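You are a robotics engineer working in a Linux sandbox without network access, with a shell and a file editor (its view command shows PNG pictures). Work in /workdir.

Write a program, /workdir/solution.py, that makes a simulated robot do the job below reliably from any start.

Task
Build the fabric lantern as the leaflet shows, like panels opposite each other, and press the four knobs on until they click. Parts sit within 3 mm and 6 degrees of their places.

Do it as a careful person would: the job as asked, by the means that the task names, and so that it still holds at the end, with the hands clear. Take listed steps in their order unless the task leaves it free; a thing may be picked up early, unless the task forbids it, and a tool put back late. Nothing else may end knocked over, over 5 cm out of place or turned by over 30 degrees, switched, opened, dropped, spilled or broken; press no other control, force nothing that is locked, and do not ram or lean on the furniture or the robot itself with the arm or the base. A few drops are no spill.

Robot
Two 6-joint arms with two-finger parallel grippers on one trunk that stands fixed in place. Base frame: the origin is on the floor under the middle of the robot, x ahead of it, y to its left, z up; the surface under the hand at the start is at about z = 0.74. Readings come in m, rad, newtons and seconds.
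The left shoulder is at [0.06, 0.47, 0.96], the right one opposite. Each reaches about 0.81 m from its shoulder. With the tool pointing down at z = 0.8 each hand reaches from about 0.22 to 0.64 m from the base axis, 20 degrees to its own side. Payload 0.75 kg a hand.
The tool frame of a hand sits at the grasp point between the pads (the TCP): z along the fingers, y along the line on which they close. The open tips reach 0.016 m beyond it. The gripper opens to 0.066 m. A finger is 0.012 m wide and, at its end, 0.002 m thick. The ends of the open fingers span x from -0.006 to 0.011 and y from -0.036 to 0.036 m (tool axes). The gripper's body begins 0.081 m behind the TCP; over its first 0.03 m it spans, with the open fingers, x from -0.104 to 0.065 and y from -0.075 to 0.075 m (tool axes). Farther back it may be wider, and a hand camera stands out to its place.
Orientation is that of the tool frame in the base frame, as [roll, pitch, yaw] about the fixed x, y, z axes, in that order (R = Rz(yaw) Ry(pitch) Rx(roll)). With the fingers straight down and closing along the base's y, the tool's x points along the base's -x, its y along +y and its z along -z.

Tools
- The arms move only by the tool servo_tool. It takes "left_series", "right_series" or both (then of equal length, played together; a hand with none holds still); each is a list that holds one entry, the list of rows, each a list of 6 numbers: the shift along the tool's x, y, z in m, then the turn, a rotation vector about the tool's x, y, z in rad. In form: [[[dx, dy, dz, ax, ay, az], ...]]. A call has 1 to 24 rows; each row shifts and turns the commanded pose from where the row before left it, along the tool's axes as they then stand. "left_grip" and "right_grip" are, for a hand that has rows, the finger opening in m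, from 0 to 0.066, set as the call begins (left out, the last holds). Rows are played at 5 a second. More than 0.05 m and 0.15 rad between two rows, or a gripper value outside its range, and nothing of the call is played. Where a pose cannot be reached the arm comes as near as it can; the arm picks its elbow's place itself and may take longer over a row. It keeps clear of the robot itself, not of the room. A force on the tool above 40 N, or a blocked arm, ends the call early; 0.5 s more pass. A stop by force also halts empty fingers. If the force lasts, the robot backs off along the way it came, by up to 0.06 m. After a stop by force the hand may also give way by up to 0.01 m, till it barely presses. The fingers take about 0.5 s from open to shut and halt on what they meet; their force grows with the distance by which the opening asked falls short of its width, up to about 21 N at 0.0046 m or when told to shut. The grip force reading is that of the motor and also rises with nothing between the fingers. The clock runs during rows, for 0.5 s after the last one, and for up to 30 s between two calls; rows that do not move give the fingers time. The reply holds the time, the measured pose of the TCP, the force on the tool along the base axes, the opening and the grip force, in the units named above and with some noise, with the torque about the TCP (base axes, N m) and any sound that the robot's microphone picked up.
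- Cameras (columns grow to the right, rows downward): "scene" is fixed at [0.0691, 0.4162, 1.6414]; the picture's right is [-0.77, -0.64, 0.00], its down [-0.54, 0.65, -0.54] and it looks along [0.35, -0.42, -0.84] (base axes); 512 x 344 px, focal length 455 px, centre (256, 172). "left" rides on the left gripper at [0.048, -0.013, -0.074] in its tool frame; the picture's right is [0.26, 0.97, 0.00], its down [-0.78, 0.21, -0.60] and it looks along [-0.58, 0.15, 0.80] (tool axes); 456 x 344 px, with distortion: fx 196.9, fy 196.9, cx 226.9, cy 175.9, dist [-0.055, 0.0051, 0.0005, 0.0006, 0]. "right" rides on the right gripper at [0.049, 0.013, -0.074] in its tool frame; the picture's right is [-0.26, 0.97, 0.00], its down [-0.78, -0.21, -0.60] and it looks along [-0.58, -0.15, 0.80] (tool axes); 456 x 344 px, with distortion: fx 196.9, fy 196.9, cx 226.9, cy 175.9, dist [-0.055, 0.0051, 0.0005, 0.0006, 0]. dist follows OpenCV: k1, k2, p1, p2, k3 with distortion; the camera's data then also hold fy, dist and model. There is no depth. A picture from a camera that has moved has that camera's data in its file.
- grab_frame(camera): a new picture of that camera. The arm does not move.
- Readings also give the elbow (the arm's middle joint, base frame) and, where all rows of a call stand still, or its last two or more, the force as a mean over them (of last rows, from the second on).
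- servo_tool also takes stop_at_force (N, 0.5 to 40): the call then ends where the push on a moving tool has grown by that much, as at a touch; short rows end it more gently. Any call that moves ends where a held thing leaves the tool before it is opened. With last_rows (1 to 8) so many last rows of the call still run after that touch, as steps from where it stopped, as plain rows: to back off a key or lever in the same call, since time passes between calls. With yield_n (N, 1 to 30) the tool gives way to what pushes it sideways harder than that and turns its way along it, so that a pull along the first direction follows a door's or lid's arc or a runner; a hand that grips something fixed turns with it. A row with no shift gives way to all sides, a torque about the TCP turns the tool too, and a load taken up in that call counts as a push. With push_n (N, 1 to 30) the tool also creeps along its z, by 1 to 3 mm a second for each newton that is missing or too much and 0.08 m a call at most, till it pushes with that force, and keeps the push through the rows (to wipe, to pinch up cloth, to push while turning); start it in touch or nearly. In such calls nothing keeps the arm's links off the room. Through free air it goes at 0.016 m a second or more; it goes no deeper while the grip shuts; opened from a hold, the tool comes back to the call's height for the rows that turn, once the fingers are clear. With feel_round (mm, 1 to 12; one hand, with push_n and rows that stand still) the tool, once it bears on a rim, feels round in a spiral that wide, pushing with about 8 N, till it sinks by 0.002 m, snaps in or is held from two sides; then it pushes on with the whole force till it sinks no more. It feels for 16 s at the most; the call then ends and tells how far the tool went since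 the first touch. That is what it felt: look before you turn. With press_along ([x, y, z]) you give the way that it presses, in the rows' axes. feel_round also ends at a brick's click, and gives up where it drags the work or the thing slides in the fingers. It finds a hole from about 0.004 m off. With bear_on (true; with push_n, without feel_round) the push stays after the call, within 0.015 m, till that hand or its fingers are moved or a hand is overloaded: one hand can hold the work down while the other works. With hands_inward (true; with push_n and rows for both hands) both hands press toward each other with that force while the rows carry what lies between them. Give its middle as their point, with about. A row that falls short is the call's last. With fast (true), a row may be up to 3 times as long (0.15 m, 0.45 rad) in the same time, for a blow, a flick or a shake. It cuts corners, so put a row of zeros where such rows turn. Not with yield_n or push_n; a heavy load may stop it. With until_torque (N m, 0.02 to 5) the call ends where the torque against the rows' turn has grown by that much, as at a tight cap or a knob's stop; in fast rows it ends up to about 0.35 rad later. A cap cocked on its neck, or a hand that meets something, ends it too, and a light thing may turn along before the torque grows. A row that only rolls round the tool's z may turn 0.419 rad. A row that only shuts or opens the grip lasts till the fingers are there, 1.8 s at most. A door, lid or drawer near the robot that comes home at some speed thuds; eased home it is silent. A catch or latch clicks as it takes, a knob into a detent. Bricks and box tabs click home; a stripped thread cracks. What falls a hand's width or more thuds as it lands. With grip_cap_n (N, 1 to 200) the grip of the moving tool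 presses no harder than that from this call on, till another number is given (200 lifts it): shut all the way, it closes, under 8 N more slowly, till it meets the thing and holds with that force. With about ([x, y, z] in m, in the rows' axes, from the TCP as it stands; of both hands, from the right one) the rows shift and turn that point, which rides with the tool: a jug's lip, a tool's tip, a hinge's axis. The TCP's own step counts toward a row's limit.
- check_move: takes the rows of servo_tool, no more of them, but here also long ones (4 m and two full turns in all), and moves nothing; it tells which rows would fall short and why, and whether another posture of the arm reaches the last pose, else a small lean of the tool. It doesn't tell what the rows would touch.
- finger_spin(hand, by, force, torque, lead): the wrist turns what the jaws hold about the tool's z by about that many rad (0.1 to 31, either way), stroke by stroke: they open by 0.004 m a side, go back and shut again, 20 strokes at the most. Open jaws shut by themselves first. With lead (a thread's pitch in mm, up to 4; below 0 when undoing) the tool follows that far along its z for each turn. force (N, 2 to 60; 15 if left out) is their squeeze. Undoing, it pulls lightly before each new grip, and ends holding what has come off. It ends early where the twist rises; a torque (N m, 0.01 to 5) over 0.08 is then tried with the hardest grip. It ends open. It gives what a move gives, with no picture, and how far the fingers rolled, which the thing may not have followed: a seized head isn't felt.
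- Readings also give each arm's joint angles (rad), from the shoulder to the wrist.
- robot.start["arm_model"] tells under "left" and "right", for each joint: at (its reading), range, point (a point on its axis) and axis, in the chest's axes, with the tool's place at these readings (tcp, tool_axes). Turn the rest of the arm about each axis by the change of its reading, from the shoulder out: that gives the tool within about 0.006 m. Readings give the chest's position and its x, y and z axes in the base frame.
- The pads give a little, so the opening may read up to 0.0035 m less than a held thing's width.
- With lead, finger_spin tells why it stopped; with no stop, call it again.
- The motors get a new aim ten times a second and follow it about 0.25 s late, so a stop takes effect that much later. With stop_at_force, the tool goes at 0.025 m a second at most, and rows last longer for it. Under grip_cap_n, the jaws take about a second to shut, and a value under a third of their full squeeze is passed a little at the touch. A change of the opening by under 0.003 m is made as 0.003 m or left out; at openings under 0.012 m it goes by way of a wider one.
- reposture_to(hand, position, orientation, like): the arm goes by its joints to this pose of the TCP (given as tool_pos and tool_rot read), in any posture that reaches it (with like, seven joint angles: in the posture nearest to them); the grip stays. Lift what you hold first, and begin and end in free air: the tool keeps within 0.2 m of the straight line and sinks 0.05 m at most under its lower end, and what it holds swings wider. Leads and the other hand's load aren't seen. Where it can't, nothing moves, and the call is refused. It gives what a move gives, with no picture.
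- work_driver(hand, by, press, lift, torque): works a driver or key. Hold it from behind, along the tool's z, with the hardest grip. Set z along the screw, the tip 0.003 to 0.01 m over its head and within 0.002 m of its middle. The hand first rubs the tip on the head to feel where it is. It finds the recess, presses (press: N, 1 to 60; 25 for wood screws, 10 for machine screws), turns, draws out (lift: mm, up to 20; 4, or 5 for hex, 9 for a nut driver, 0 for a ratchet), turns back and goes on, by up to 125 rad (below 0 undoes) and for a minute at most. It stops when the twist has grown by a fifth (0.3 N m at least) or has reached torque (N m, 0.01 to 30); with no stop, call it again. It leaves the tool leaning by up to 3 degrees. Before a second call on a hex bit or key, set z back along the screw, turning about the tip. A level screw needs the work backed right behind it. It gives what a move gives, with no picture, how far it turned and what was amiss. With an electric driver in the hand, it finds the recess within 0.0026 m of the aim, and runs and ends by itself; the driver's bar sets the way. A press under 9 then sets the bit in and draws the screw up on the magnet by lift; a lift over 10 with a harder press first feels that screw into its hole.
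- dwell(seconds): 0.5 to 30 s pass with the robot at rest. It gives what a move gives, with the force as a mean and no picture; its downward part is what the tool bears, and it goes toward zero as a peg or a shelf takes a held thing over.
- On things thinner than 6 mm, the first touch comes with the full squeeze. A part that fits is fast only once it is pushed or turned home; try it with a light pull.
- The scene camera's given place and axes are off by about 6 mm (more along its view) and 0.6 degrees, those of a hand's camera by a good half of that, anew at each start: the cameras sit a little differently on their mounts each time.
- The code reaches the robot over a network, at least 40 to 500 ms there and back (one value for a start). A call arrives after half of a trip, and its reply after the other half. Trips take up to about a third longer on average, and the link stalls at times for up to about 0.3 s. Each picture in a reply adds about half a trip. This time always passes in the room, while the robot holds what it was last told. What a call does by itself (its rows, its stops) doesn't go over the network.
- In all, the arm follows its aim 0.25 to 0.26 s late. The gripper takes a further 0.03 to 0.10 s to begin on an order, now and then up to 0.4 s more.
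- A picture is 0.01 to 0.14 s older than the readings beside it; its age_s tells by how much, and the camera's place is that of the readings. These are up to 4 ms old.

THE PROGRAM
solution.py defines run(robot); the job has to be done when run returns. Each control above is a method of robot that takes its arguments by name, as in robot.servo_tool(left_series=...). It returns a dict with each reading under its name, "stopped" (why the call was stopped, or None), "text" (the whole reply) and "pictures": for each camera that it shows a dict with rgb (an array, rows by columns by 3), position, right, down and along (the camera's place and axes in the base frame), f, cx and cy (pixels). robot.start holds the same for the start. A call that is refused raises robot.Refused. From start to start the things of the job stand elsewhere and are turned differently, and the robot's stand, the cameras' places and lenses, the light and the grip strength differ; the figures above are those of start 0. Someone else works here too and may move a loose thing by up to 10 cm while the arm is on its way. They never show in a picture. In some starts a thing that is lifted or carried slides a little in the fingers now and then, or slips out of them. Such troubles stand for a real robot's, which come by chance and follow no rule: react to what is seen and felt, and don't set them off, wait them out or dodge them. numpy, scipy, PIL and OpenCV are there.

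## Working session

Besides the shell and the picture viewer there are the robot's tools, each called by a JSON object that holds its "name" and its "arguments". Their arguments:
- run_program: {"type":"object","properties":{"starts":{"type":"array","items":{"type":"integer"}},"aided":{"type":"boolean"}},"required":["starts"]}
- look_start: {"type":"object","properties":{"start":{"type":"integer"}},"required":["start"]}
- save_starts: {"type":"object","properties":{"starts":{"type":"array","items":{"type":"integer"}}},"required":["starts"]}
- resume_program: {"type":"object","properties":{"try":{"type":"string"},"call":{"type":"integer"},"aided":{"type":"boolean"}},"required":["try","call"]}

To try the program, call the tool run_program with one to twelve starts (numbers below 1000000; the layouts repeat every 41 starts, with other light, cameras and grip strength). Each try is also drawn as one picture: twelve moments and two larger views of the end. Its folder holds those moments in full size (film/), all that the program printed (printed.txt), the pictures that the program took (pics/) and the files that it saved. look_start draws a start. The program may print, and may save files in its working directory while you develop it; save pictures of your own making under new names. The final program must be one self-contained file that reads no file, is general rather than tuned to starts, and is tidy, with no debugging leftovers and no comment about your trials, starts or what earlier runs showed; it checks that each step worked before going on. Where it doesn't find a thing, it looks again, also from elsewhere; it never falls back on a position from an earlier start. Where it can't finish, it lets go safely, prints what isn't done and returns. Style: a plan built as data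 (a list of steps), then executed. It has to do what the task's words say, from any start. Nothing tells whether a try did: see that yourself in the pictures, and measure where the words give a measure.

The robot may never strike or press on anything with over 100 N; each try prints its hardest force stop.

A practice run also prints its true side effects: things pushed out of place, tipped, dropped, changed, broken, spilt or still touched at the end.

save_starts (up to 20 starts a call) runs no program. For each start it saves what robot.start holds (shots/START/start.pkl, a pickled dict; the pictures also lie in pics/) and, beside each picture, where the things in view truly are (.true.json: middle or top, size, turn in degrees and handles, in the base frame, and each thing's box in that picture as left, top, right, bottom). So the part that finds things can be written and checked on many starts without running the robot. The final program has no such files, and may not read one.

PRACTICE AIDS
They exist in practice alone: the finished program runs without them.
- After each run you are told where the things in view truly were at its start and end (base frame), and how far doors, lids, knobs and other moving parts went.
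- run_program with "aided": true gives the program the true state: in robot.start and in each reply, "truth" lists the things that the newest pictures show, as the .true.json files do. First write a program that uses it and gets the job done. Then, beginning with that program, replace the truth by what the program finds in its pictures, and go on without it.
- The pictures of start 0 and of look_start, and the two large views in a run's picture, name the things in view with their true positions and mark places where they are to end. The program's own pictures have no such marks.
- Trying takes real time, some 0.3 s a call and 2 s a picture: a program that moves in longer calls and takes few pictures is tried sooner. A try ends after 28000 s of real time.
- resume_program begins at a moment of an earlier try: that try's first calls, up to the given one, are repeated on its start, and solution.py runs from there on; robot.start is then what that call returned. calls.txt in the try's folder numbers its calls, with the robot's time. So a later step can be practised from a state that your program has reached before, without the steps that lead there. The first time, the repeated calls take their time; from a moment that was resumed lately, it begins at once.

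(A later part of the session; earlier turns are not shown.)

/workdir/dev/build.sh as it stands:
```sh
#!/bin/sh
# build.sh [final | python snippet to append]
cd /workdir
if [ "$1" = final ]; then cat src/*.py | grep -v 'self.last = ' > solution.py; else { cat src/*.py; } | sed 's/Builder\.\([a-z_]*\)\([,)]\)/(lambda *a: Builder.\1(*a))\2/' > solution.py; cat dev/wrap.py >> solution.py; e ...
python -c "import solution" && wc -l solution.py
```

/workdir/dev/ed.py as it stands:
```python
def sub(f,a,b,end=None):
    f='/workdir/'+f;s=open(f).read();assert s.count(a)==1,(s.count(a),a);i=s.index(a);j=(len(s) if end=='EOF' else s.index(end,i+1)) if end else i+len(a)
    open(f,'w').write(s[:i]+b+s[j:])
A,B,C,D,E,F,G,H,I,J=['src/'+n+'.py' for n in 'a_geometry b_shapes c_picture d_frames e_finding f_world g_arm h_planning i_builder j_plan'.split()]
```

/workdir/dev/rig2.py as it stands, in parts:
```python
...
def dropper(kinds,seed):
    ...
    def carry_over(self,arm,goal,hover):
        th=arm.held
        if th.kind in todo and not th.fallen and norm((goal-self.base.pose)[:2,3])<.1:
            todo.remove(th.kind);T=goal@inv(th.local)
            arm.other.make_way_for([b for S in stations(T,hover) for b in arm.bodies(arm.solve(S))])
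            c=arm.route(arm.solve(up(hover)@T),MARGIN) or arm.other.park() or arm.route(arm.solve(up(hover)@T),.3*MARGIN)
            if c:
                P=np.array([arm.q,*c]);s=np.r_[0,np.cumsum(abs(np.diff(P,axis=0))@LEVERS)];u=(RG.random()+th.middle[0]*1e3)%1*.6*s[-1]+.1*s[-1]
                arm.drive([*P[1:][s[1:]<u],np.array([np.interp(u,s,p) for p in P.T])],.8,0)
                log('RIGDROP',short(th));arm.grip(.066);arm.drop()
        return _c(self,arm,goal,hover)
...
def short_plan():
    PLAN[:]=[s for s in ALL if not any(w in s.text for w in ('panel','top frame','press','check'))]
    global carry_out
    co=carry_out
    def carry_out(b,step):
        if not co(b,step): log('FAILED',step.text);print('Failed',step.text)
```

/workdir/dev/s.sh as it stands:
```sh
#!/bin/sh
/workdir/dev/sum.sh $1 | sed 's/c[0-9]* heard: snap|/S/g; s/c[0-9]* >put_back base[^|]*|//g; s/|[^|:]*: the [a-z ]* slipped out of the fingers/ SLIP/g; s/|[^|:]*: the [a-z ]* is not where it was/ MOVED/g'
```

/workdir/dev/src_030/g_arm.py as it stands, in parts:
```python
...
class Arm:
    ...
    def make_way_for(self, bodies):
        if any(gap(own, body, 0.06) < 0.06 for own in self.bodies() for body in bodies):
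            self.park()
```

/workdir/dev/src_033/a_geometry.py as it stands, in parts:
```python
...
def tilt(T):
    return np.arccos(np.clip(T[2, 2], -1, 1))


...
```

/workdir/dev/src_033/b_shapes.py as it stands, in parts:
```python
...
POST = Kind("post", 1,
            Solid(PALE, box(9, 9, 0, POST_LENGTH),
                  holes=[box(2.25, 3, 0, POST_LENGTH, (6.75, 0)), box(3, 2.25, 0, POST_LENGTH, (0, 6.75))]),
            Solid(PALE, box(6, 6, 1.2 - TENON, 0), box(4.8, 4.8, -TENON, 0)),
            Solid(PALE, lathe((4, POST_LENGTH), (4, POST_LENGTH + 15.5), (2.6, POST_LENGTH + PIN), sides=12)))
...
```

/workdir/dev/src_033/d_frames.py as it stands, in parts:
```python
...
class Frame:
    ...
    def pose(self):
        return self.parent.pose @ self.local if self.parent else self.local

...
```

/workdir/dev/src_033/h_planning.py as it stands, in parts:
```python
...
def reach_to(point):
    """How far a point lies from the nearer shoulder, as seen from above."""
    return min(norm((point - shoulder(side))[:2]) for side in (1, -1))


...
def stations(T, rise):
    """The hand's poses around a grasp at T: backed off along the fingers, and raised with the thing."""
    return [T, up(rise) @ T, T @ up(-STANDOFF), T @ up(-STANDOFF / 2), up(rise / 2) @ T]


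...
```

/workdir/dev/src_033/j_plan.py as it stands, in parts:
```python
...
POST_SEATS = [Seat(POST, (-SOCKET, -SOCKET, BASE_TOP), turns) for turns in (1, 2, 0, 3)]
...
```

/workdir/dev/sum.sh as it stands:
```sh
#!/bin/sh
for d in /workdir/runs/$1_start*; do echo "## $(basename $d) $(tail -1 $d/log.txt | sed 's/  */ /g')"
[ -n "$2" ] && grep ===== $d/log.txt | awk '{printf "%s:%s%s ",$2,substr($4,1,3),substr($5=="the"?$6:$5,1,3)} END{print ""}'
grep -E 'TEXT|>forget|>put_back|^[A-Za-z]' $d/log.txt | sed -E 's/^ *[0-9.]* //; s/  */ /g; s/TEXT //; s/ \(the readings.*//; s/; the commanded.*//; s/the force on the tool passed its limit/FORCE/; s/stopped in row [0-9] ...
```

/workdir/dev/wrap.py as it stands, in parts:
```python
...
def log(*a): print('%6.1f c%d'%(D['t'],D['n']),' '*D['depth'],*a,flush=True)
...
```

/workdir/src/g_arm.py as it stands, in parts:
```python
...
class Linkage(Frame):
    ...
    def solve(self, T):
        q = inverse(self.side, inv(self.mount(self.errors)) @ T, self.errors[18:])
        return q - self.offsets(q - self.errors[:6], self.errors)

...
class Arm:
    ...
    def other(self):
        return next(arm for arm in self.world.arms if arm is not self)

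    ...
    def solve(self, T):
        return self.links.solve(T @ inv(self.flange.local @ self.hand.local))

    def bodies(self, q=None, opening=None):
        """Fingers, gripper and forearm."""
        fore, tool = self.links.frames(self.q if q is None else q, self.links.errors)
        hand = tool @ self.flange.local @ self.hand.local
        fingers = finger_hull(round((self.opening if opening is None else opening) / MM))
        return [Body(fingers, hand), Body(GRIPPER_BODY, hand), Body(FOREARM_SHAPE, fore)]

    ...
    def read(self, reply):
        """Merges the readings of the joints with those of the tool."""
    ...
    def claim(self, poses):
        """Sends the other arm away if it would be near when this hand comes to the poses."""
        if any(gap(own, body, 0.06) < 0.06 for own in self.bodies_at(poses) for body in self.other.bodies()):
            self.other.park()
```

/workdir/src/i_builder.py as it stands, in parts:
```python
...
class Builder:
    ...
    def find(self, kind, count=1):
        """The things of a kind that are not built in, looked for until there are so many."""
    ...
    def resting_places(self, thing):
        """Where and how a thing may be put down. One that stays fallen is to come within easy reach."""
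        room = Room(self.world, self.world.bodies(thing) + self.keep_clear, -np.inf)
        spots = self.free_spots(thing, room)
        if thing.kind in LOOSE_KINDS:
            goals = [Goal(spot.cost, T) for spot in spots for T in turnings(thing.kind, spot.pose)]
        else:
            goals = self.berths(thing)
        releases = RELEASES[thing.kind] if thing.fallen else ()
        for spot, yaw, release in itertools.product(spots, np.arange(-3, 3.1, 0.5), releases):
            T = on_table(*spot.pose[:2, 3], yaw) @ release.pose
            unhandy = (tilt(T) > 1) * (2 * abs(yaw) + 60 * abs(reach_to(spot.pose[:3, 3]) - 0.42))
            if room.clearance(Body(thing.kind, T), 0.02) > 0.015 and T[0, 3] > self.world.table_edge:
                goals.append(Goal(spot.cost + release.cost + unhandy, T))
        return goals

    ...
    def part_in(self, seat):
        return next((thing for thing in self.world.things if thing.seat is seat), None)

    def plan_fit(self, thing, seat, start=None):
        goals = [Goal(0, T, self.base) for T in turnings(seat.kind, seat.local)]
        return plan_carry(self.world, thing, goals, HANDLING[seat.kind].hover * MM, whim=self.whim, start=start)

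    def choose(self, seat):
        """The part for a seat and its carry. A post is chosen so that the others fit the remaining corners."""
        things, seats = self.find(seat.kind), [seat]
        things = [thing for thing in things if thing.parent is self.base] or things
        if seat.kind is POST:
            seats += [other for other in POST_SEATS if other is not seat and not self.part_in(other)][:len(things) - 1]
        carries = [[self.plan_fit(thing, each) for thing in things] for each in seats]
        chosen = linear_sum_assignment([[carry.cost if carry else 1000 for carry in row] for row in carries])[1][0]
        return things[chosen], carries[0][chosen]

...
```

{"name": "run_program", "arguments": {"starts": [26,27,28,29,30,31], "aided": true}}

```text
start 26: the program ran to its end; ended at 950 s after 544 calls; force stops 0; side effects: none; picture: runs/034_start26/film.png
truly, at the start (base frame, m): lantern base middle [0.396, 0.037, 0.752], turned -175.0 degrees; brass candle cup middle [0.387, -0.508, 0.75], turned 109.0 degrees; battery candle middle [0.567, -0.08, 0.769], turned 66.0 degrees; grooved post middle [0.632, 0.191, 0.835], turned 177.0 degrees; red lantern panel middle [0.404, -0.178, 0.815], turned -1.0 degrees; grooved post middle [0.629, 0.139, 0.835], turned 87.0 degrees; cream lantern panel middle [0.403, -0.22, 0.815], turned -1.0 degrees; grooved post middle [0.626, 0.087, 0.835], turned 87.0 degrees; red lantern panel middle [0.402, -0.268, 0.815], turned -1.0 degrees; grooved post middle [0.623, 0.035, 0.835], turned 177.0 degrees; cream lantern panel middle [0.401, -0.322, 0.815], turned -1.0 degrees; lantern top frame middle [0.43, 0.304, 0.768], turned -36.0 degrees; red knob middle [0.544, 0.128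, 0.749], turned -92.0 degrees; red knob middle [0.564, -0.134, 0.749], turned -52.0 degrees; red knob middle [0.372, 0.147, 0.749], turned 156.0 degrees; red knob middle [0.424, -0.079, 0.749], turned 136.0 degrees
truly, at the end (base frame, m): lantern base middle [0.346, -0.039, 0.752], turned -149.0 degrees; grooved post middle [0.415, -0.057, 0.835], turned 120.0 degrees; red lantern panel middle [0.321, 0.004, 0.833], turned 30.0 degrees; grooved post middle [0.278, -0.021, 0.835], turned -60.0 degrees; cream lantern panel middle [0.389, -0.013, 0.833], turned -59.0 degrees; grooved post middle [0.329, -0.108, 0.835], turned 30.0 degrees; red lantern panel middle [0.371, -0.082, 0.833], turned 31.0 degrees; grooved post middle [0.364, 0.03, 0.835], turned -150.0 degrees; cream lantern panel middle [0.303, -0.064, 0.833], turned 120.0 degrees; lantern top frame middle [0.346, -0.039, 0.932], turned -149.0 degrees; red knob middle [0.329, -0.108, 0.923], turned -133.0 degrees; red knob middle [0.415, -0.057, 0.923], turned -1.0 degrees; red knob middle [0.364, 0.03, 0.923], turned 160.0 degrees; red knob middle [0.278, -0.021, 0.923], turned -162.0 degrees; panel block middle [0.403, -0.247, 0.752], turned -91.0 degrees

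start 27: the program ran to its end; ended at 1591 s after 837 calls; force stops 0; side effects: none; picture: runs/034_start27/film.png
truly, at the start (base frame, m): lantern base middle [0.577, -0.068, 0.752], turned -91.0 degrees; brass candle cup middle [0.354, -0.375, 0.75], turned 93.0 degrees; battery candle middle [0.521, -0.21, 0.769], turned -170.0 degrees; grooved post middle [0.562, 0.241, 0.835], turned 171.0 degrees; red lantern panel middle [0.583, -0.28, 0.815], turned -2.0 degrees; grooved post middle [0.553, 0.19, 0.835], turned 81.0 degrees; cream lantern panel middle [0.581, -0.322, 0.815], turned -2.0 degrees; grooved post middle [0.545, 0.138, 0.835], turned 81.0 degrees; red lantern panel middle [0.579, -0.37, 0.815], turned -2.0 degrees; grooved post middle [0.536, 0.087, 0.835], turned 171.0 degrees; cream lantern panel middle [0.577, -0.424, 0.815], turned -2.0 degrees; lantern top frame middle [0.396, 0.177, 0.768], turned 65.0 degrees; red knob middle [0.384, -0.121, 0.749], turned 76.0 degrees; red knob middle [0.406, 0.013, 0.749], turned 121.0 degrees; red knob middle [0.418, 0.332, 0.749], turned -125.0 degrees; red knob middle [0.43, -0.195, 0.749], turned 83.0 degrees
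truly, at the end (base frame, m): lantern base middle [0.348, -0.077, 0.752], turned -64.0 degrees; grooved post middle [0.371, -0.01, 0.836], turned -154.0 degrees; red lantern panel middle [0.326, -0.032, 0.833], turned 26.0 degrees; grooved post middle [0.281, -0.054, 0.835], turned -64.0 degrees; cream lantern panel middle [0.392, -0.055, 0.833], turned 116.0 degrees; grooved post middle [0.324, -0.144, 0.836], turned 26.0 degrees; red lantern panel middle [0.369, -0.122, 0.833], turned 26.0 degrees; grooved post middle [0.414, -0.1, 0.836], turned 116.0 degrees; cream lantern panel middle [0.303, -0.098, 0.833], turned 116.0 degrees; lantern top frame middle [0.347, -0.077, 0.932], turned -154.0 degrees; red knob middle [0.414, -0.1, 0.923], turned -146.0 degrees; red knob middle [0.281, -0.054, 0.923], turned -46.0 degrees; red knob middle [0.371, -0.01, 0.923], turned -173.0 degrees; red knob middle [0.324, -0.144, 0.923], turned -131.0 degrees; panel block middle [0.58, -0.349, 0.752], turned -92.0 degrees

start 28: the program ran to its end; ended at 1272 s after 587 calls; force stops 0; side effects: none; picture: runs/034_start28/film.png
truly, at the start (base frame, m): lantern base middle [0.414, -0.072, 0.752], turned -111.0 degrees; brass candle cup middle [0.254, -0.099, 0.75], turned -9.0 degrees; grooved post middle [0.512, 0.275, 0.835], turned 174.0 degrees; red lantern panel middle [0.487, -0.29, 0.815], turned -10.0 degrees; grooved post middle [0.506, 0.224, 0.835], turned 84.0 degrees; cream lantern panel middle [0.48, -0.331, 0.815], turned -10.0 degrees; grooved post middle [0.501, 0.172, 0.835], turned 84.0 degrees; red lantern panel middle [0.471, -0.378, 0.815], turned -10.0 degrees; grooved post middle [0.495, 0.12, 0.835], turned 174.0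 degrees; cream lantern panel middle [0.462, -0.432, 0.815], turned -10.0 degrees; lantern top frame middle [0.34, 0.2, 0.768], turned -90.0 degrees; red knob middle [0.299, 0.071, 0.749], turned -137.0 degrees; red knob middle [0.259, 0.004, 0.749], turned 165.0 degrees; red knob middle [0.254, 0.315, 0.749], turned 123.0 degrees; red knob middle [0.563, -0.131, 0.749], turned -67.0 degrees; panel block middle [0.475, -0.358, 0.752], turned -100.0 degrees
truly, at the end (base frame, m): lantern base middle [0.284, -0.066, 0.752], turned -158.0 degrees; brass candle cup middle [0.285, -0.066, 0.767], turned -78.0 degrees; battery candle middle [0.286, -0.066, 0.79], turned -96.0 degrees; grooved post middle [0.35, -0.094, 0.835], turned 112.0 degrees; red lantern panel middle [0.266, -0.02, 0.833], turned 21.0 degrees; grooved post middle [0.256, -0.131, 0.835], turned 22.0 degrees; cream lantern panel middle [0.331, -0.048, 0.833], turned 112.0 degrees; grooved post middle [0.22, -0.038, 0.835], turned -69.0 degrees; red lantern panel middle [0.302, -0.113, 0.833], turned 22.0 degrees; grooved post middle [0.313, -0.001, 0.835], turned -158.0 degrees; cream lantern panel middle [0.238, -0.085, 0.833], turned 112.0 degrees; lantern top frame middle [0.285, -0.066, 0.932], turned 21.0 degrees; red knob middle [0.256, -0.131, 0.923], turned -101.0 degrees; red knob middle [0.35, -0.094, 0.923], turned -40.0 degrees; red knob middle [0.22, -0.038, 0.923], turned -63.0 degrees; red knob middle [0.313, -0.001, 0.923], turned 0.0 degrees

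start 29: the program ran to its end; ended at 1087 s after 568 calls; force stops 0; side effects: none; picture: runs/034_start29/film.png
truly, at the start (base frame, m): lantern base middle [0.501, -0.022, 0.752], turned 15.0 degrees; brass candle cup middle [0.35, -0.103, 0.75], turned 93.0 degrees; battery candle middle [0.285, 0.019, 0.769], turned 107.0 degrees; grooved post middle [0.478, 0.268, 0.835], turned -170.0 degrees; red lantern panel middle [0.417, -0.217, 0.815], turned 10.0 degrees; grooved post middle [0.487, 0.217, 0.835], turned 100.0 degrees; cream lantern panel middle [0.424, -0.258, 0.815], turned 10.0 degrees; grooved post middle [0.496, 0.166, 0.835], turned 100.0 degrees; red lantern panel middle [0.432, -0.306, 0.815], turned 10.0 degrees; grooved post middle [0.505, 0.115, 0.835], turned -170.0 degrees; cream lantern panel middle [0.441, -0.359, 0.815], turned 10.0 degrees; lantern top frame middle [0.326, 0.342, 0.768], turned 176.0 degrees; red knob middle [0.292, -0.137, 0.749], turned -91.0 degrees; red knob middle [0.371, 0.032, 0.749], turned 98.0 degrees; red knob middle [0.318, 0.101, 0.749], turned -10.0 degrees; red knob middle [0.233, 0.149, 0.749], turned 10.0 degrees
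truly, at the end (base frame, m): lantern base middle [0.289, -0.074, 0.752], turned 21.0 degrees; grooved post middle [0.354, -0.104, 0.835], turned 111.0 degrees; red lantern panel middle [0.271, -0.028, 0.833], turned 21.0 degrees; grooved post middle [0.26, -0.139, 0.836], turned 21.0 degrees; cream lantern panel middle [0.336, -0.056, 0.833], turned 110.0 degrees; grooved post middle [0.319, -0.01, 0.835], turned -160.0 degrees; red lantern panel middle [0.307, -0.121, 0.833], turned 21.0 degrees; grooved post middle [0.225, -0.045, 0.836], turned -69.0 degrees; cream lantern panel middle [0.242, -0.092, 0.833], turned 111.0 degrees; lantern top frame middle [0.289, -0.074, 0.932], turned 21.0 degrees; red knob middle [0.354, -0.104, 0.923], turned -8.0 degrees; red knob middle [0.26, -0.138, 0.923], turned 133.0 degrees; red knob middle [0.319, -0.01, 0.923], turned -31.0 degrees; red knob middle [0.225, -0.045, 0.923], turned 126.0 degrees; panel block middle [0.428, -0.285, 0.752], turned -80.0 degrees

start 30: the program ran to its end; ended at 1009 s after 570 calls; force stops 0; side effects: none; picture: runs/034_start30/film.png
truly, at the start (base frame, m): lantern base middle [0.28, -0.004, 0.752], turned -19.0 degrees; brass candle cup middle [0.233, -0.283, 0.75], turned 128.0 degrees; battery candle middle [0.471, -0.107, 0.769], turned -35.0 degrees; grooved post middle [0.548, 0.249, 0.835], turned 171.0 degrees; red lantern panel middle [0.466, -0.298, 0.815], turned -20.0 degrees; grooved post middle [0.54, 0.198, 0.835], turned 81.0 degrees; cream lantern panel middle [0.452, -0.337, 0.815], turned -20.0 degrees; grooved post middle [0.531, 0.146, 0.835], turned 81.0 degrees; red lantern panel middle [0.436, -0.382, 0.815], turned -20.0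 degrees; grooved post middle [0.523, 0.095, 0.835], turned 171.0 degrees; cream lantern panel middle [0.418, -0.433, 0.815], turned -20.0 degrees; lantern top frame middle [0.353, 0.198, 0.768], turned -108.0 degrees; red knob middle [0.401, -0.117, 0.749], turned 141.0 degrees; red knob middle [0.293, -0.125, 0.749], turned -72.0 degrees; red knob middle [0.447, 0.34, 0.749], turned 126.0 degrees; red knob middle [0.531, -0.212, 0.749], turned -81.0 degrees
truly, at the end (base frame, m): lantern base middle [0.288, -0.07, 0.752], turned 22.0 degrees; brass candle cup middle [0.287, -0.07, 0.767], turned 30.0 degrees; battery candle middle [0.288, -0.071, 0.79], turned -17.0 degrees; grooved post middle [0.315, -0.005, 0.835], turned -158.0 degrees; red lantern panel middle [0.269, -0.024, 0.833], turned 22.0 degrees; grooved post middle [0.222, -0.043, 0.835], turned -68.0 degrees; cream lantern panel middle [0.334, -0.052, 0.833], turned 112.0 degrees; grooved post middle [0.26, -0.136, 0.835], turned 22.0 degrees; red lantern panel middle [0.306, -0.116, 0.833], turned 22.0 degrees; grooved post middle [0.353, -0.097, 0.836], turned 112.0 degrees; cream lantern panel middle [0.242, -0.089, 0.833], turned 112.0 degrees; lantern top frame middle [0.288, -0.07, 0.932], turned 23.0 degrees; red knob middle [0.315, -0.005, 0.923], turned 144.0 degrees; red knob middle [0.26, -0.136, 0.923], turned -41.0 degrees; red knob middle [0.222, -0.043, 0.923], turned 65.0 degrees; red knob middle [0.353, -0.097, 0.923], turned -24.0 degrees

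start 31: the program ran to its end; ended at 1553 s after 771 calls; force stops 0; side effects: none; picture: runs/034_start31/film.png
truly, at the start (base frame, m): lantern base middle [0.476, -0.125, 0.752], turned 145.0 degrees; brass candle cup middle [0.323, 0.039, 0.75], turned 19.0 degrees; battery candle middle [0.234, -0.291, 0.769], turned 1.0 degrees; grooved post middle [0.497, 0.275, 0.835], turned -162.0 degrees; red lantern panel middle [0.418, -0.311, 0.815], turned -24.0 degrees; grooved post middle [0.513, 0.225, 0.835], turned 108.0 degrees; cream lantern panel middle [0.401, -0.349, 0.815], turned -24.0 degrees; grooved post middle [0.529, 0.175, 0.835], turned 108.0 degrees; red lantern panel middle [0.381, -0.393, 0.815], turned -24.0 degrees; grooved post middle [0.544, 0.126, 0.835], turned -162.0 degrees; cream lantern panel middle [0.359, -0.442, 0.815], turned -24.0 degrees; lantern top frame middle [0.358, 0.206, 0.768], turned -167.0 degrees; red knob middle [0.474, 0.059, 0.749], turned -9.0 degrees; red knob middle [0.216, 0.001, 0.749], turned 91.0 degrees; red knob middle [0.247, 0.158, 0.749], turned 74.0 degrees; red knob middle [0.31, -0.045, 0.749], turned 100.0 degrees
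truly, at the end (base frame, m): lantern base middle [0.283, -0.07, 0.752], turned 112.0 degrees; brass candle cup middle [0.283, -0.07, 0.767], turned -41.0 degrees; battery candle middle [0.283, -0.07, 0.79], turned -117.0 degrees; grooved post middle [0.218, -0.042, 0.835], turned -68.0 degrees; red lantern panel middle [0.418, -0.311, 0.815], turned -24.0 degrees; grooved post middle [0.256, -0.135, 0.835], turned 22.0 degrees; cream lantern panel middle [0.401, -0.349, 0.815], turned -24.0 degrees; grooved post middle [0.463, -0.58, 0.749], turned -90.0 degrees; red lantern panel middle [0.381, -0.393, 0.815], turned -24.0 degrees; grooved post middle [0.348, -0.097, 0.835], turned 112.0 degrees; cream lantern panel middle [0.359, -0.442, 0.815], turned -24.0 degrees; lantern top frame middle [0.358, 0.206, 0.768], turned -167.0 degrees; red knob middle [0.474, 0.059, 0.749], turned -9.0 degrees; red knob middle [0.216, 0.001, 0.749], turned 91.0 degrees; red knob middle [0.247, 0.158, 0.749], turned 74.0 degrees; red knob middle [0.516, -0.488, 0.749], turned 39.0 degrees
```

```bash
cd /workdir && dev/s.sh 034; grep -h RIGDROP runs/034*/log.txt | cut -c1-120
```

```text
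## 034_start26  950.4 c544 real 1169 cpu 105
RIG candle SLIP|RIG post SLIP|RIG cream panel|c335 heard: thud SLIP|c393 >forget knob[ 446. -434. 749.] MOVED|RIG knob SLIP|SSSSThe lantern is built.|
## 034_start27 1591.3 c837 real 2001 cpu 159
c46 >forget knob[409. 19. 749.] MOVED|RIG cup SLIP|RIG post SLIP|RIG cream panel SLIP|RIG knob SLIP|set knob 1 on its pin: the knob did not enter|c662 >put_back knob[417. -94. 941.]|SSSSThe lantern is built.|
## 034_start28 1271.4 c587 real 1383 cpu 119
set the cup into the base: the fingers missed the cup|c110 >forget cup[ 321. -287. 750.]|RIG candle SLIP|RIG post SLIP|RIG cream panel|c388 heard: thud SLIP|RIG top frame SLIP|RIG knob SLIP|SSSSThe lantern is built.|
## 034_start29 1087.2 c568 real 1241 cpu 141
c83 >forget knob[373. 36. 749.] MOVED|RIG cup SLIP|RIG candle SLIP|RIG post SLIP|RIG cream panel|c347 heard: thud SLIP|RIG top frame SLIP|RIG knob SLIP|SSSSThe lantern is built.|
## 034_start30 1009.4 c570 real 1223 cpu 113
RIG candle SLIP|RIG post SLIP|RIG cream panel SLIP|RIG knob SLIP|SSSSThe lantern is built.|
## 034_start31 1553.1 c771 real 1828 cpu 389
RIG candle SLIP|clear the space around the base: there is no way to move the knob|RIG post SLIP|c165 >forget post[ 259. -133. 835.]|stand post 4 in its socket: there is no way to bring the post to its seat|c768 (right hand): the held thing left the tool|c769 >forget post[ 470. -559. 778.] SLIP|Not done: stand post 4 in its socket|
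 207.2 c106    RIGDROP candle[348. -33. 810.] OFF [ 0.1  0.4 19.6  1.   2.6  0.4]
 250.3 c126    RIGDROP post[ 331. -101.  853.] OFF [ 0.5  0.6 17.5  2.1  3.1  1.8]
 587.2 c334    RIGDROP cream panel[305. -58. 994.] OFF [ -0.    0.7 161.    4.1  -0.5  -3.9]
 725.5 c412    RIGDROP knob[417. -50. 935.] OFF [ 1.3  0.9  9.6  4.1 -3.4  0.8]
 237.2 c106    RIGDROP cup[350. -74. 775.] OFF [ 1.1  0.6  7.6 -2.4 -2.9 -3.5]
 358.4 c164    RIGDROP post[ 327. -139.  853.] OFF [ 0.4  1.  17.7  5.8  0.  -1. ]
 778.1 c404    RIGDROP cream panel[304. -95. 993.] OFF [ -0.1   1.8 160.2   4.    3.1   0.8]
 966.6 c495    RIGDROP knob[418. -98. 934.] OFF [-1.8 -1.9  9.2 -2.8  3.8  0.6]
 380.1 c163    RIGDROP candle[288. -71. 809.] OFF [ 1.8  1.5 18.3  5.8 -1.1 -3.1]
 557.1 c249    RIGDROP post[354. -96. 852.] OFF [ 1.5 -0.1 16.3 -3.5 -2.9 -1.2]
 838.5 c387    RIGDROP cream panel[243. -88. 976.] OFF [  0.    0.5 142.9  -1.6  -2.5   1.1]
 955.5 c438    RIGDROP top frame[291. -69. 953.] OFF [ 0.3  0.2 21.5  1.6 -2.2  0.1]
1002.2 c457    RIGDROP knob[355. -98. 934.] OFF [-0.5 -0.1  8.6 -0.8 -1.2  2.9]
 274.3 c130    RIGDROP cup[291. -73. 776.] OFF [ 0.8  0.5  7.8  0.6 -3.2  1.9]
 331.8 c157    RIGDROP candle[292. -72. 811.] OFF [ 0.  -0.1 20.6  1.2 -0.6 -1.4]
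 419.1 c197    RIGDROP post[ 263. -135.  855.] OFF [-0.   0.9 19.6  1.7  7.2  6. ]
 669.0 c346    RIGDROP cream panel[245. -90. 976.] OFF [ -0.1   0.4 142.3  -0.   -0.7  -0.5]
 763.4 c396    RIGDROP top frame[291. -71. 952.] OFF [-0.4  0.6 20.1  1.6  2.7  0.5]
 816.6 c418    RIGDROP knob[ 355. -100.  935.] OFF [ 1.3 -0.4  9.7  0.9  1.5  3. ]
 271.2 c140    RIGDROP candle[287. -71. 811.] OFF [ 0.3 -1.  20.5  1.7  1.8 -3.3]
 360.9 c187    RIGDROP post[354. -96. 855.] OFF [ 1.2 -0.9 19.7  0.1 -2.7  4.8]
 621.1 c340    RIGDROP cream panel[241. -89. 979.] OFF [ -0.1   1.6 145.8   1.1   0.7  -0.1]
 761.4 c418    RIGDROP knob[354. -98. 934.] OFF [ 0.5  0.3  8.8  1.1 -0.8  2.5]
 258.8 c136    RIGDROP candle[286. -69. 810.] OFF [-0.3 -1.1 19.4 -0.1 -3.   0.6]
 334.9 c158    RIGDROP post[ 258. -131.  854.] OFF [-0.3  3.1 19.   6.4  2.8  0.9]
```

```bash
cd /workdir && awk '/===== stand post 4/{p=1} p' runs/034_start31/log.txt | grep -E ">seize|>set_aside|FOUND|forget|^[A-Za-z]|>insert|TEXT" | cut -c1-150 | head -70; grep FOUND runs/034_start31/log.txt | grep post
```

```text
 529.3 c263   >set_aside  post[ 548. -415.  749.] post[-50.  50.  24.]
 529.3 c263    >seize  post[ 548. -415.  749.] right cost 42.2 lean 60 goal [ 359. -619.  749.]
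 575.0 c283   >set_aside  post[ 421. -584.  749.] post[-50.  50.  24.]
 575.0 c283    >seize  post[ 421. -584.  749.] right cost 37.5 lean 60 goal [ 400. -535.  749.]
 616.2 c303   >set_aside  post[ 472. -535.  749.] post[-50.  50.  24.]
 616.2 c303    >seize  post[ 472. -535.  749.] right cost 35.7 lean 54 goal [ 400. -560.  749.]
 652.4 c323   >set_aside  post[ 472. -561.  749.] post[-50.  50.  24.]
 652.4 c323    >seize  post[ 472. -561.  749.] right cost 35.8 lean 54 goal [ 400. -560.  749.]
 688.5 c342   >set_aside  post[ 473. -561.  749.] post[-50.  50.  24.]
 688.5 c342    >seize  post[ 473. -561.  749.] right cost 35.8 lean 54 goal [ 400. -560.  749.]
stand post 4 in its socket: there is no way to bring the post to its seat
 727.3 c362   >set_aside  post[ 474. -561.  749.] post[-50.  50.  24.]
 727.3 c362    >seize  post[ 474. -561.  749.] right cost 36.7 lean 54 goal [ 400. -560.  749.]
 761.9 c379   >set_aside  post[ 474. -560.  749.] post[-50.  50.  24.]
 761.9 c379    >seize  post[ 474. -560.  749.] right cost 36.6 lean 54 goal [ 400. -560.  749.]
 794.9 c396   >set_aside  post[ 472. -560.  749.] post[-50.  50.  24.]
 794.9 c396    >seize  post[ 472. -560.  749.] right cost 36.1 lean 54 goal [ 400. -560.  749.]
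 836.4 c417   >set_aside  post[ 473. -560.  749.] post[-50.  50.  24.]
 836.4 c417    >seize  post[ 473. -560.  749.] right cost 35.8 lean 54 goal [ 400. -560.  749.]
 875.6 c436   >set_aside  post[ 474. -561.  749.] post[-50.  50.  24.]
 875.6 c436    >seize  post[ 474. -561.  749.] right cost 36.2 lean 54 goal [ 400. -560.  749.]
stand post 4 in its socket: there is no way to bring the post to its seat
 913.1 c455   >set_aside  post[ 474. -560.  749.] post[-50.  50.  24.]
 913.1 c455    >seize  post[ 474. -560.  749.] right cost 36.3 lean 54 goal [ 400. -560.  749.]
 948.3 c473   >set_aside  post[ 472. -560.  749.] post[-50.  50.  24.]
 948.3 c473    >seize  post[ 472. -560.  749.] right cost 36.4 lean 54 goal [ 400. -560.  749.]
 984.5 c492   >set_aside  post[ 474. -560.  749.] post[-50.  50.  24.]
 984.5 c492    >seize  post[ 474. -560.  749.] right cost 37.0 lean 54 goal [ 400. -560.  749.]
1018.2 c509   >set_aside  post[ 472. -560.  749.] post[-50.  50.  24.]
1018.2 c509    >seize  post[ 472. -560.  749.] right cost 37.1 lean 60 goal [ 400. -560.  749.]
1058.9 c529   >set_aside  post[ 474. -561.  749.] post[-50.  50.  24.]
1058.9 c529    >seize  post[ 474. -561.  749.] right cost 36.1 lean 54 goal [ 400. -560.  749.]
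stand post 4 in its socket: there is no way to bring the post to its seat
1095.2 c546   >set_aside  post[ 472. -559.  749.] post[-50.  50.  24.]
1095.2 c546    >seize  post[ 472. -559.  749.] right cost 36.6 lean 54 goal [ 400. -560.  749.]
1128.6 c563   >set_aside  post[ 473. -562.  749.] post[-50.  50.  24.]
1128.6 c563    >seize  post[ 473. -562.  749.] right cost 36.6 lean 54 goal [ 400. -560.  749.]
1164.5 c580   >set_aside  post[ 473. -560.  749.] post[-50.  50.  24.]
1164.5 c580    >seize  post[ 473. -560.  749.] right cost 36.1 lean 54 goal [ 400. -560.  749.]
1200.9 c599   >set_aside  post[ 473. -561.  749.] post[-50.  50.  24.]
1200.9 c599    >seize  post[ 473. -561.  749.] right cost 36.0 lean 54 goal [ 400. -560.  749.]
1248.2 c622   >set_aside  post[ 473. -560.  749.] post[-50.  50.  24.]
1248.2 c622    >seize  post[ 473. -560.  749.] right cost 35.9 lean 54 goal [ 400. -560.  749.]
stand post 4 in its socket: there is no way to bring the post to its seat
1282.6 c639   >set_aside  post[ 473. -559.  749.] post[-50.  50.  24.]
1282.6 c639    >seize  post[ 473. -559.  749.] right cost 36.7 lean 54 goal [ 400. -560.  749.]
1320.3 c657   >set_aside  post[ 471. -560.  749.] post[-50.  50.  24.]
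1320.3 c657    >seize  post[ 471. -560.  749.] right cost 36.7 lean 54 goal [ 400. -560.  749.]
1358.2 c678   >set_aside  post[ 472. -560.  749.] post[-50.  50.  24.]
1358.2 c678    >seize  post[ 472. -560.  749.] right cost 36.8 lean 54 goal [ 400. -560.  749.]
1400.3 c700   >set_aside  post[ 472. -560.  749.] post[-50.  50.  24.]
1400.3 c700    >seize  post[ 472. -560.  749.] right cost 35.9 lean 54 goal [ 400. -560.  749.]
1442.2 c719   >set_aside  post[ 472. -560.  749.] post[-50.  50.  24.]
1442.2 c719    >seize  post[ 472. -560.  749.] right cost 35.9 lean 54 goal [ 400. -560.  749.]
stand post 4 in its socket: there is no way to bring the post to its seat
1480.1 c740   >set_aside  post[ 473. -560.  749.] post[-50.  50.  24.]
1480.1 c740    >seize  post[ 473. -560.  749.] right cost 36.7 lean 60 goal [ 400. -560.  749.]
1518.7 c759   >set_aside  post[ 471. -560.  749.] post[-50.  50.  24.]
1518.7 c759    >seize  post[ 471. -560.  749.] right cost 36.0 lean 54 goal [ 400. -560.  749.]
1545.5 c768     TEXT stopped in row 7 (right hand): the held thing left the tool; the commanded pose is now the measured one
1546.3 c769      >forget  post[ 470. -559.  778.]
stand post 4 in its socket: the post slipped out of the fingers
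Not done: stand post 4 in its socket; slide red panel 1 into the grooves; slide red panel 2 into the grooves; slide cream panel 1 into the grooves; sl
   0.0 c0  FOUND post rack[523. 207. 752.] tilt 0
 421.3 c205    FOUND post[ 316. -177.  749.] tilt 90
```

```bash
cd /workdir && cat > /tmp/e.py <<'EOF'
exec(open('dev/ed.py').read())
sub(I, '''        """The part for a seat and its carry. A post is chosen so that the others fit the remaining corners."""
        things, seats = self.find(seat.kind), [seat]
        things = [thing for thing in things if thing.parent is self.base] or things
        if seat.kind is POST:
            seats += [other for other in POST_SEATS if other is not seat and not self.part_in(other)][:len(things) - 1]
        carries = [[self.plan_fit(thing, each) for thing in things] for each in seats]
''', '''        """The part for a seat and its carry. What has fallen or sits badly comes first.

        A post is chosen so that the others fit the remaining corners.
        """
        seats = [seat]
        if seat.kind is POST:
            seats += [other for other in POST_SEATS if other is not seat and not self.part_in(other)]
        things = self.find(seat.kind, len(seats))
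        things = [thing for thing in things if thing.parent is self.base or (thing.fallen and self.whim < 3)] or things
        carries = [[self.plan_fit(thing, each) for thing in things] for each in seats[:len(things)]]
''')
sub(I, '''            unhandy = (tilt(T) > 1) * (2 * abs(yaw) + 60 * abs(reach_to(spot.pose[:3, 3]) - 0.42))
''', '''            sameness = 5 * self.whim * (norm(spot.pose[:3, 3] - thing.middle) < 0.15)
            unhandy = (tilt(T) > 1) * (2 * abs(yaw) + 60 * abs(reach_to(spot.pose[:3, 3]) - 0.42) + sameness)
''')
s=open('dev/rig2.py').read()
s=s.replace("arm.other.make_way_for([b for S in stations(T,hover) for b in arm.bodies(arm.solve(S))])","arm.claim(stations(T,hover))")
s=s.replace("""        if not co(b,step): log('FAILED',step.text);print('Failed',step.text)""","""        return co(b,step)""").replace("'press','check')","'press','check','knob')")
open('dev/rig2.py','w').write(s)
EOF
python /tmp/e.py; dev/build.sh "$(cat dev/rig2.py)
dropper([POST],5);short_plan()"; awk 'length > 120 {print FILENAME": "FNR": "length}' src/*.py
```

```text
2382 solution.py
```

{"name": "run_program", "arguments": {"starts": [31,32,34,35,36,37], "aided": true}}

```text
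start 31: the program ran to its end; ended at 549 s after 288 calls; force stops 0; side effects: none; picture: runs/035_start31/film.png
truly, at the start (base frame, m): lantern base middle [0.476, -0.125, 0.752], turned 145.0 degrees; brass candle cup middle [0.323, 0.039, 0.75], turned 19.0 degrees; battery candle middle [0.234, -0.291, 0.769], turned 1.0 degrees; grooved post middle [0.497, 0.275, 0.835], turned -162.0 degrees; red lantern panel middle [0.418, -0.311, 0.815], turned -24.0 degrees; grooved post middle [0.513, 0.225, 0.835], turned 108.0 degrees; cream lantern panel middle [0.401, -0.349, 0.815], turned -24.0 degrees; grooved post middle [0.529, 0.175, 0.835], turned 108.0 degrees; red lantern panel middle [0.381, -0.393, 0.815], turned -24.0 degrees; grooved post middle [0.544, 0.126, 0.835], turned -162.0 degrees; cream lantern panel middle [0.359, -0.442, 0.815], turned -24.0 degrees; lantern top frame middle [0.358, 0.206, 0.768], turned -167.0 degrees; red knob middle [0.474, 0.059, 0.749], turned -9.0 degrees; red knob middle [0.216, 0.001, 0.749], turned 91.0 degrees; red knob middle [0.247, 0.158, 0.749], turned 74.0 degrees; red knob middle [0.31, -0.045, 0.749], turned 100.0 degrees
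truly, at the end (base frame, m): lantern base middle [0.287, -0.071, 0.752], turned 112.0 degrees; brass candle cup middle [0.287, -0.07, 0.767], turned 0.0 degrees; battery candle middle [0.288, -0.069, 0.79], turned -135.0 degrees; grooved post middle [0.222, -0.042, 0.835], turned -68.0 degrees; red lantern panel middle [0.418, -0.311, 0.815], turned -24.0 degrees; grooved post middle [0.315, -0.006, 0.835], turned -159.0 degrees; cream lantern panel middle [0.401, -0.349, 0.815], turned -24.0 degrees; grooved post middle [0.259, -0.136, 0.835], turned 22.0 degrees; red lantern panel middle [0.381, -0.393, 0.815], turned -24.0 degrees; grooved post middle [0.352, -0.099, 0.835], turned 112.0 degrees; cream lantern panel middle [0.359, -0.442, 0.815], turned -24.0 degrees; lantern top frame middle [0.358, 0.206, 0.768], turned -167.0 degrees; red knob middle [0.474, 0.059, 0.749], turned -9.0 degrees; red knob middle [0.291, -0.261, 0.749], turned 172.0 degrees; red knob middle [0.247, 0.158, 0.749], turned 74.0 degrees; red knob middle [0.515, -0.484, 0.749], turned 44.0 degrees

start 32: the program ran to its end; ended at 773 s after 395 calls; force stops 0; side effects: none; picture: runs/035_start32/film.png
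truly, at the start (base frame, m): lantern base middle [0.473, -0.035, 0.752], turned 18.0 degrees; brass candle cup middle [0.31, -0.247, 0.75], turned -94.0 degrees; battery candle middle [0.343, -0.17, 0.769], turned -176.0 degrees; grooved post middle [0.505, 0.341, 0.835], turned 178.0 degrees; red lantern panel middle [0.498, -0.213, 0.815], turned 0.0 degrees; grooved post middle [0.503, 0.289, 0.835], turned 88.0 degrees; cream lantern panel middle [0.499, -0.255, 0.815], turned 0.0 degrees; grooved post middle [0.502, 0.237, 0.835], turned 88.0 degrees; red lantern panel middle [0.499, -0.303, 0.815], turned 0.0 degrees; grooved post middle [0.501, 0.185, 0.835], turned 178.0 degrees; cream lantern panel middle [0.499, -0.357, 0.815], turned 0.0 degrees; lantern top frame middle [0.337, 0.294, 0.768], turned -93.0 degrees; red knob middle [0.4, 0.133, 0.749], turned 20.0 degrees; red knob middle [0.354, 0.046, 0.749], turned 12.0 degrees; red knob middle [0.348, -0.024, 0.749], turned 109.0 degrees; red knob middle [0.247, 0.023, 0.749], turned -23.0 degrees
truly, at the end (base frame, m): lantern base middle [0.291, -0.071, 0.752], turned 21.0 degrees; brass candle cup middle [0.291, -0.072, 0.767], turned -80.0 degrees; battery candle middle [0.291, -0.071, 0.79], turned -171.0 degrees; grooved post middle [0.505, 0.341, 0.835], turned 178.0 degrees; red lantern panel middle [0.498, -0.213, 0.815], turned 0.0 degrees; grooved post middle [0.493, 0.295, 0.773], turned 58.0 degrees; cream lantern panel middle [0.499, -0.255, 0.815], turned 0.0 degrees; grooved post middle [0.502, 0.237, 0.835], turned 88.0 degrees; red lantern panel middle [0.499, -0.303, 0.815], turned 0.0 degrees; grooved post middle [0.501, 0.185, 0.835], turned 178.0 degrees; cream lantern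 panel middle [0.499, -0.357, 0.815], turned 0.0 degrees; lantern top frame middle [0.337, 0.294, 0.768], turned -93.0 degrees; red knob middle [0.495, -0.482, 0.749], turned -48.0 degrees; red knob middle [0.343, -0.433, 0.749], turned 69.0 degrees; red knob middle [0.319, -0.258, 0.749], turned 77.0 degrees; panel block middle [0.499, -0.282, 0.752], turned -90.0 degrees

start 34: the program ran to its end; ended at 788 s after 385 calls; force stops 0; side effects: none; picture: runs/035_start34/film.png
truly, at the start (base frame, m): lantern base middle [0.365, 0.016, 0.752], turned -100.0 degrees; brass candle cup middle [0.253, -0.147, 0.75], turned 124.0 degrees; battery candle middle [0.225, 0.006, 0.769], turned -164.0 degrees; grooved post middle [0.501, 0.257, 0.835], turned -178.0 degrees; red lantern panel middle [0.446, -0.271, 0.815], turned -3.0 degrees; grooved post middle [0.502, 0.205, 0.835], turned 92.0 degrees; cream lantern panel middle [0.444, -0.312, 0.815], turned -3.0 degrees; grooved post middle [0.504, 0.153, 0.835], turned 92.0 degrees; red lantern panel middle [0.442, -0.36, 0.815], turned -3.0 degrees; grooved post middle [0.505, 0.101, 0.835], turned -178.0 degrees; cream lantern panel middle [0.439, -0.414, 0.815], turned -3.0 degrees; lantern top frame middle [0.275, 0.32, 0.768], turned -91.0 degrees; red knob middle [0.237, -0.051, 0.749], turned 114.0 degrees; red knob middle [0.423, -0.111, 0.749], turned -98.0 degrees; red knob middle [0.289, 0.158, 0.749], turned 176.0 degrees; red knob middle [0.478, 0.008, 0.749], turned -51.0 degrees
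truly, at the end (base frame, m): lantern base middle [0.297, -0.063, 0.752], turned -67.0 degrees; brass candle cup middle [0.297, -0.062, 0.767], turned -136.0 degrees; battery candle middle [0.297, -0.061, 0.79], turned 53.0 degrees; grooved post middle [0.501, 0.257, 0.835], turned -178.0 degrees; red lantern panel middle [0.446, -0.271, 0.815], turned -3.0 degrees; grooved post middle [0.503, 0.206, 0.835], turned 91.0 degrees; cream lantern panel middle [0.444, -0.312, 0.815], turned -3.0 degrees; grooved post middle [0.495, 0.182, 0.773], turned 58.0 degrees; red lantern panel middle [0.442, -0.36, 0.815], turned -3.0 degrees; grooved post middle [0.505, 0.101, 0.835], turned -178.0 degrees; cream lantern panel middle [0.439, -0.414, 0.815], turned -3.0 degrees; lantern top frame middle [0.275, 0.32, 0.768], turned -91.0 degrees; red knob middle [0.5, -0.098, 0.749], turned -46.0 degrees; red knob middle [0.502, -0.173, 0.749], turned -98.0 degrees; red knob middle [0.289, 0.158, 0.749], turned 176.0 degrees; red knob middle [0.475, -0.048, 0.749], turned -31.0 degrees

start 35: the program ran to its end; ended at 659 s after 329 calls; force stops 0; side effects: none; picture: runs/035_start35/film.png
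truly, at the start (base frame, m): lantern base middle [0.472, -0.106, 0.752], turned 125.0 degrees; brass candle cup middle [0.309, -0.306, 0.75], turned -169.0 degrees; battery candle middle [0.223, -0.191, 0.769], turned 61.0 degrees; grooved post middle [0.485, 0.268, 0.835], turned -179.0 degrees; red lantern panel middle [0.483, -0.27, 0.815], turned 11.0 degrees; grooved post middle [0.486, 0.216, 0.835], turned 91.0 degrees; cream lantern panel middle [0.491, -0.311, 0.815], turned 11.0 degrees; grooved post middle [0.487, 0.164, 0.835], turned 91.0 degrees; red lantern panel middle [0.5, -0.359, 0.815], turned 11.0 degrees; grooved post middle [0.487, 0.112, 0.835], turned -179.0 degrees; cream lantern panel middle [0.51, -0.412, 0.815], turned 11.0 degrees; lantern top frame middle [0.314, 0.137, 0.768], turned 89.0 degrees; red knob middle [0.337, -0.014, 0.749], turned -94.0 degrees; red knob middle [0.495, 0.044, 0.749], turned 22.0 degrees; red knob middle [0.322, -0.152, 0.749], turned 119.0 degrees; red knob middle [0.55, 0.175, 0.749], turned -132.0 degrees
truly, at the end (base frame, m): lantern base middle [0.283, -0.07, 0.752], turned 111.0 degrees; brass candle cup middle [0.282, -0.07, 0.767], turned -154.0 degrees; battery candle middle [0.283, -0.07, 0.79], turned -50.0 degrees; grooved post middle [0.348, -0.099, 0.835], turned 111.0 degrees; red lantern panel middle [0.483, -0.27, 0.815], turned 11.0 degrees; grooved post middle [0.254, -0.135, 0.835], turned 21.0 degrees; cream lantern panel middle [0.491, -0.311, 0.815], turned 11.0 degrees; grooved post middle [0.218, -0.041, 0.835], turned -69.0 degrees; red lantern panel middle [0.5, -0.359, 0.815], turned 11.0 degrees; grooved post middle [0.311, -0.005, 0.835], turned -158.0 degrees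; cream lantern panel middle [0.51, -0.412, 0.815], turned 11.0 degrees; lantern top frame middle [0.313, 0.137, 0.768], turned 89.0 degrees; red knob middle [0.373, -0.394, 0.751], turned -101.0 degrees; red knob middle [0.495, 0.044, 0.749], turned 22.0 degrees; red knob middle [0.315, -0.233, 0.749], turned 118.0 degrees; red knob middle [0.55, 0.175, 0.749], turned -132.0 degrees

start 36: the program ran to its end; ended at 793 s after 349 calls; force stops 0; side effects: none; picture: runs/035_start36/film.png
truly, at the start (base frame, m): lantern base middle [0.447, -0.033, 0.752], turned 174.0 degrees; battery candle middle [0.453, 0.101, 0.769], turned 151.0 degrees; grooved post middle [0.549, 0.351, 0.835], turned 156.0 degrees; red lantern panel middle [0.45, -0.25, 0.815], turned 8.0 degrees; grooved post middle [0.528, 0.303, 0.835], turned 66.0 degrees; cream lantern panel middle [0.456, -0.291, 0.815], turned 8.0 degrees; grooved post middle [0.507, 0.256, 0.835], turned 66.0 degrees; red lantern panel middle [0.462, -0.339, 0.815], turned 8.0 degrees; grooved post middle [0.486, 0.208, 0.835], turned 156.0 degrees; cream lantern panel middle [0.47, -0.393, 0.815], turned 8.0 degrees; lantern top frame middle [0.309, 0.285, 0.768], turned -179.0 degrees; red knob middle [0.301, 0.093, 0.749], turned -34.0 degrees; red knob middle [0.386, -0.157, 0.749], turned -152.0 degrees; red knob middle [0.342, 0.154, 0.749], turned -75.0 degrees; red knob middle [0.274, 0.039, 0.749], turned -158.0 degrees; panel block middle [0.46, -0.318, 0.752], turned -82.0 degrees
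truly, at the end (base frame, m): lantern base middle [0.287, -0.07, 0.752], turned -159.0 degrees; brass candle cup middle [0.286, -0.07, 0.767], turned -152.0 degrees; battery candle middle [0.287, -0.07, 0.79], turned 100.0 degrees; grooved post middle [0.549, 0.351, 0.835], turned 156.0 degrees; red lantern panel middle [0.45, -0.25, 0.815], turned 8.0 degrees; grooved post middle [0.528, 0.303, 0.835], turned 66.0 degrees; cream lantern panel middle [0.456, -0.291, 0.815], turned 8.0 degrees; grooved post middle [0.477, 0.252, 0.773], turned 57.0 degrees; red lantern panel middle [0.462, -0.339, 0.815], turned 8.0 degrees; grooved post middle [0.486, 0.208, 0.836], turned 156.0 degrees; cream lantern panel middle [0.47, -0.393, 0.815], turned 8.0 degrees; lantern top frame middle [0.309, 0.285, 0.768], turned -179.0 degrees; red knob middle [0.301, 0.093, 0.749], turned -34.0 degrees; red knob middle [0.293, -0.357, 0.749], turned -172.0 degrees; red knob middle [0.342, 0.154, 0.749], turned -75.0 degrees; red knob middle [0.292, -0.282, 0.749], turned -118.0 degrees

start 37: the program ran to its end; ended at 624 s after 323 calls; force stops 0; side effects: none; picture: runs/035_start37/film.png
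truly, at the start (base frame, m): lantern base middle [0.487, -0.084, 0.752], turned 71.0 degrees; brass candle cup middle [0.318, -0.176, 0.75], turned 20.0 degrees; battery candle middle [0.242, -0.154, 0.769], turned -52.0 degrees; grooved post middle [0.513, 0.281, 0.835], turned 151.0 degrees; red lantern panel middle [0.44, -0.29, 0.815], turned 29.0 degrees; grooved post middle [0.487, 0.235, 0.835], turned 61.0 degrees; cream lantern panel middle [0.461, -0.326, 0.815], turned 29.0 degrees; grooved post middle [0.462, 0.19, 0.835], turned 61.0 degrees; red lantern panel middle [0.484, -0.368, 0.815], turned 29.0 degrees; grooved post middle [0.437, 0.145, 0.835], turned 151.0 degrees; cream lantern panel middle [0.51, -0.416, 0.815], turned 29.0 degrees; lantern top frame middle [0.303, 0.317, 0.768], turned -100.0 degrees; red knob middle [0.326, -0.022, 0.749], turned -103.0 degrees; red knob middle [0.287, 0.205, 0.749], turned -117.0 degrees; red knob middle [0.307, -0.08, 0.749], turned 48.0 degrees; red knob middle [0.54, 0.054, 0.749], turned 115.0 degrees
truly, at the end (base frame, m): lantern base middle [0.285, -0.066, 0.752], turned 112.0 degrees; brass candle cup middle [0.285, -0.067, 0.767], turned 65.0 degrees; battery candle middle [0.285, -0.067, 0.79], turned 33.0 degrees; grooved post middle [0.313, -0.001, 0.835], turned -159.0 degrees; red lantern panel middle [0.44, -0.29, 0.815], turned 29.0 degrees; grooved post middle [0.22, -0.038, 0.835], turned -68.0 degrees; cream lantern panel middle [0.461, -0.326, 0.815], turned 29.0 degrees; grooved post middle [0.257, -0.132, 0.835], turned 21.0 degrees; red lantern panel middle [0.484, -0.368, 0.815], turned 29.0 degrees; grooved post middle [0.35, -0.095, 0.835], turned 112.0 degrees; cream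 lantern panel middle [0.51, -0.416, 0.815], turned 29.0 degrees; lantern top frame middle [0.303, 0.317, 0.768], turned -100.0 degrees; red knob middle [0.365, -0.506, 0.749], turned -162.0 degrees; red knob middle [0.287, 0.205, 0.749], turned -117.0 degrees; red knob middle [0.339, -0.231, 0.749], turned 28.0 degrees; red knob middle [0.54, 0.054, 0.749], turned 115.0 degrees
```

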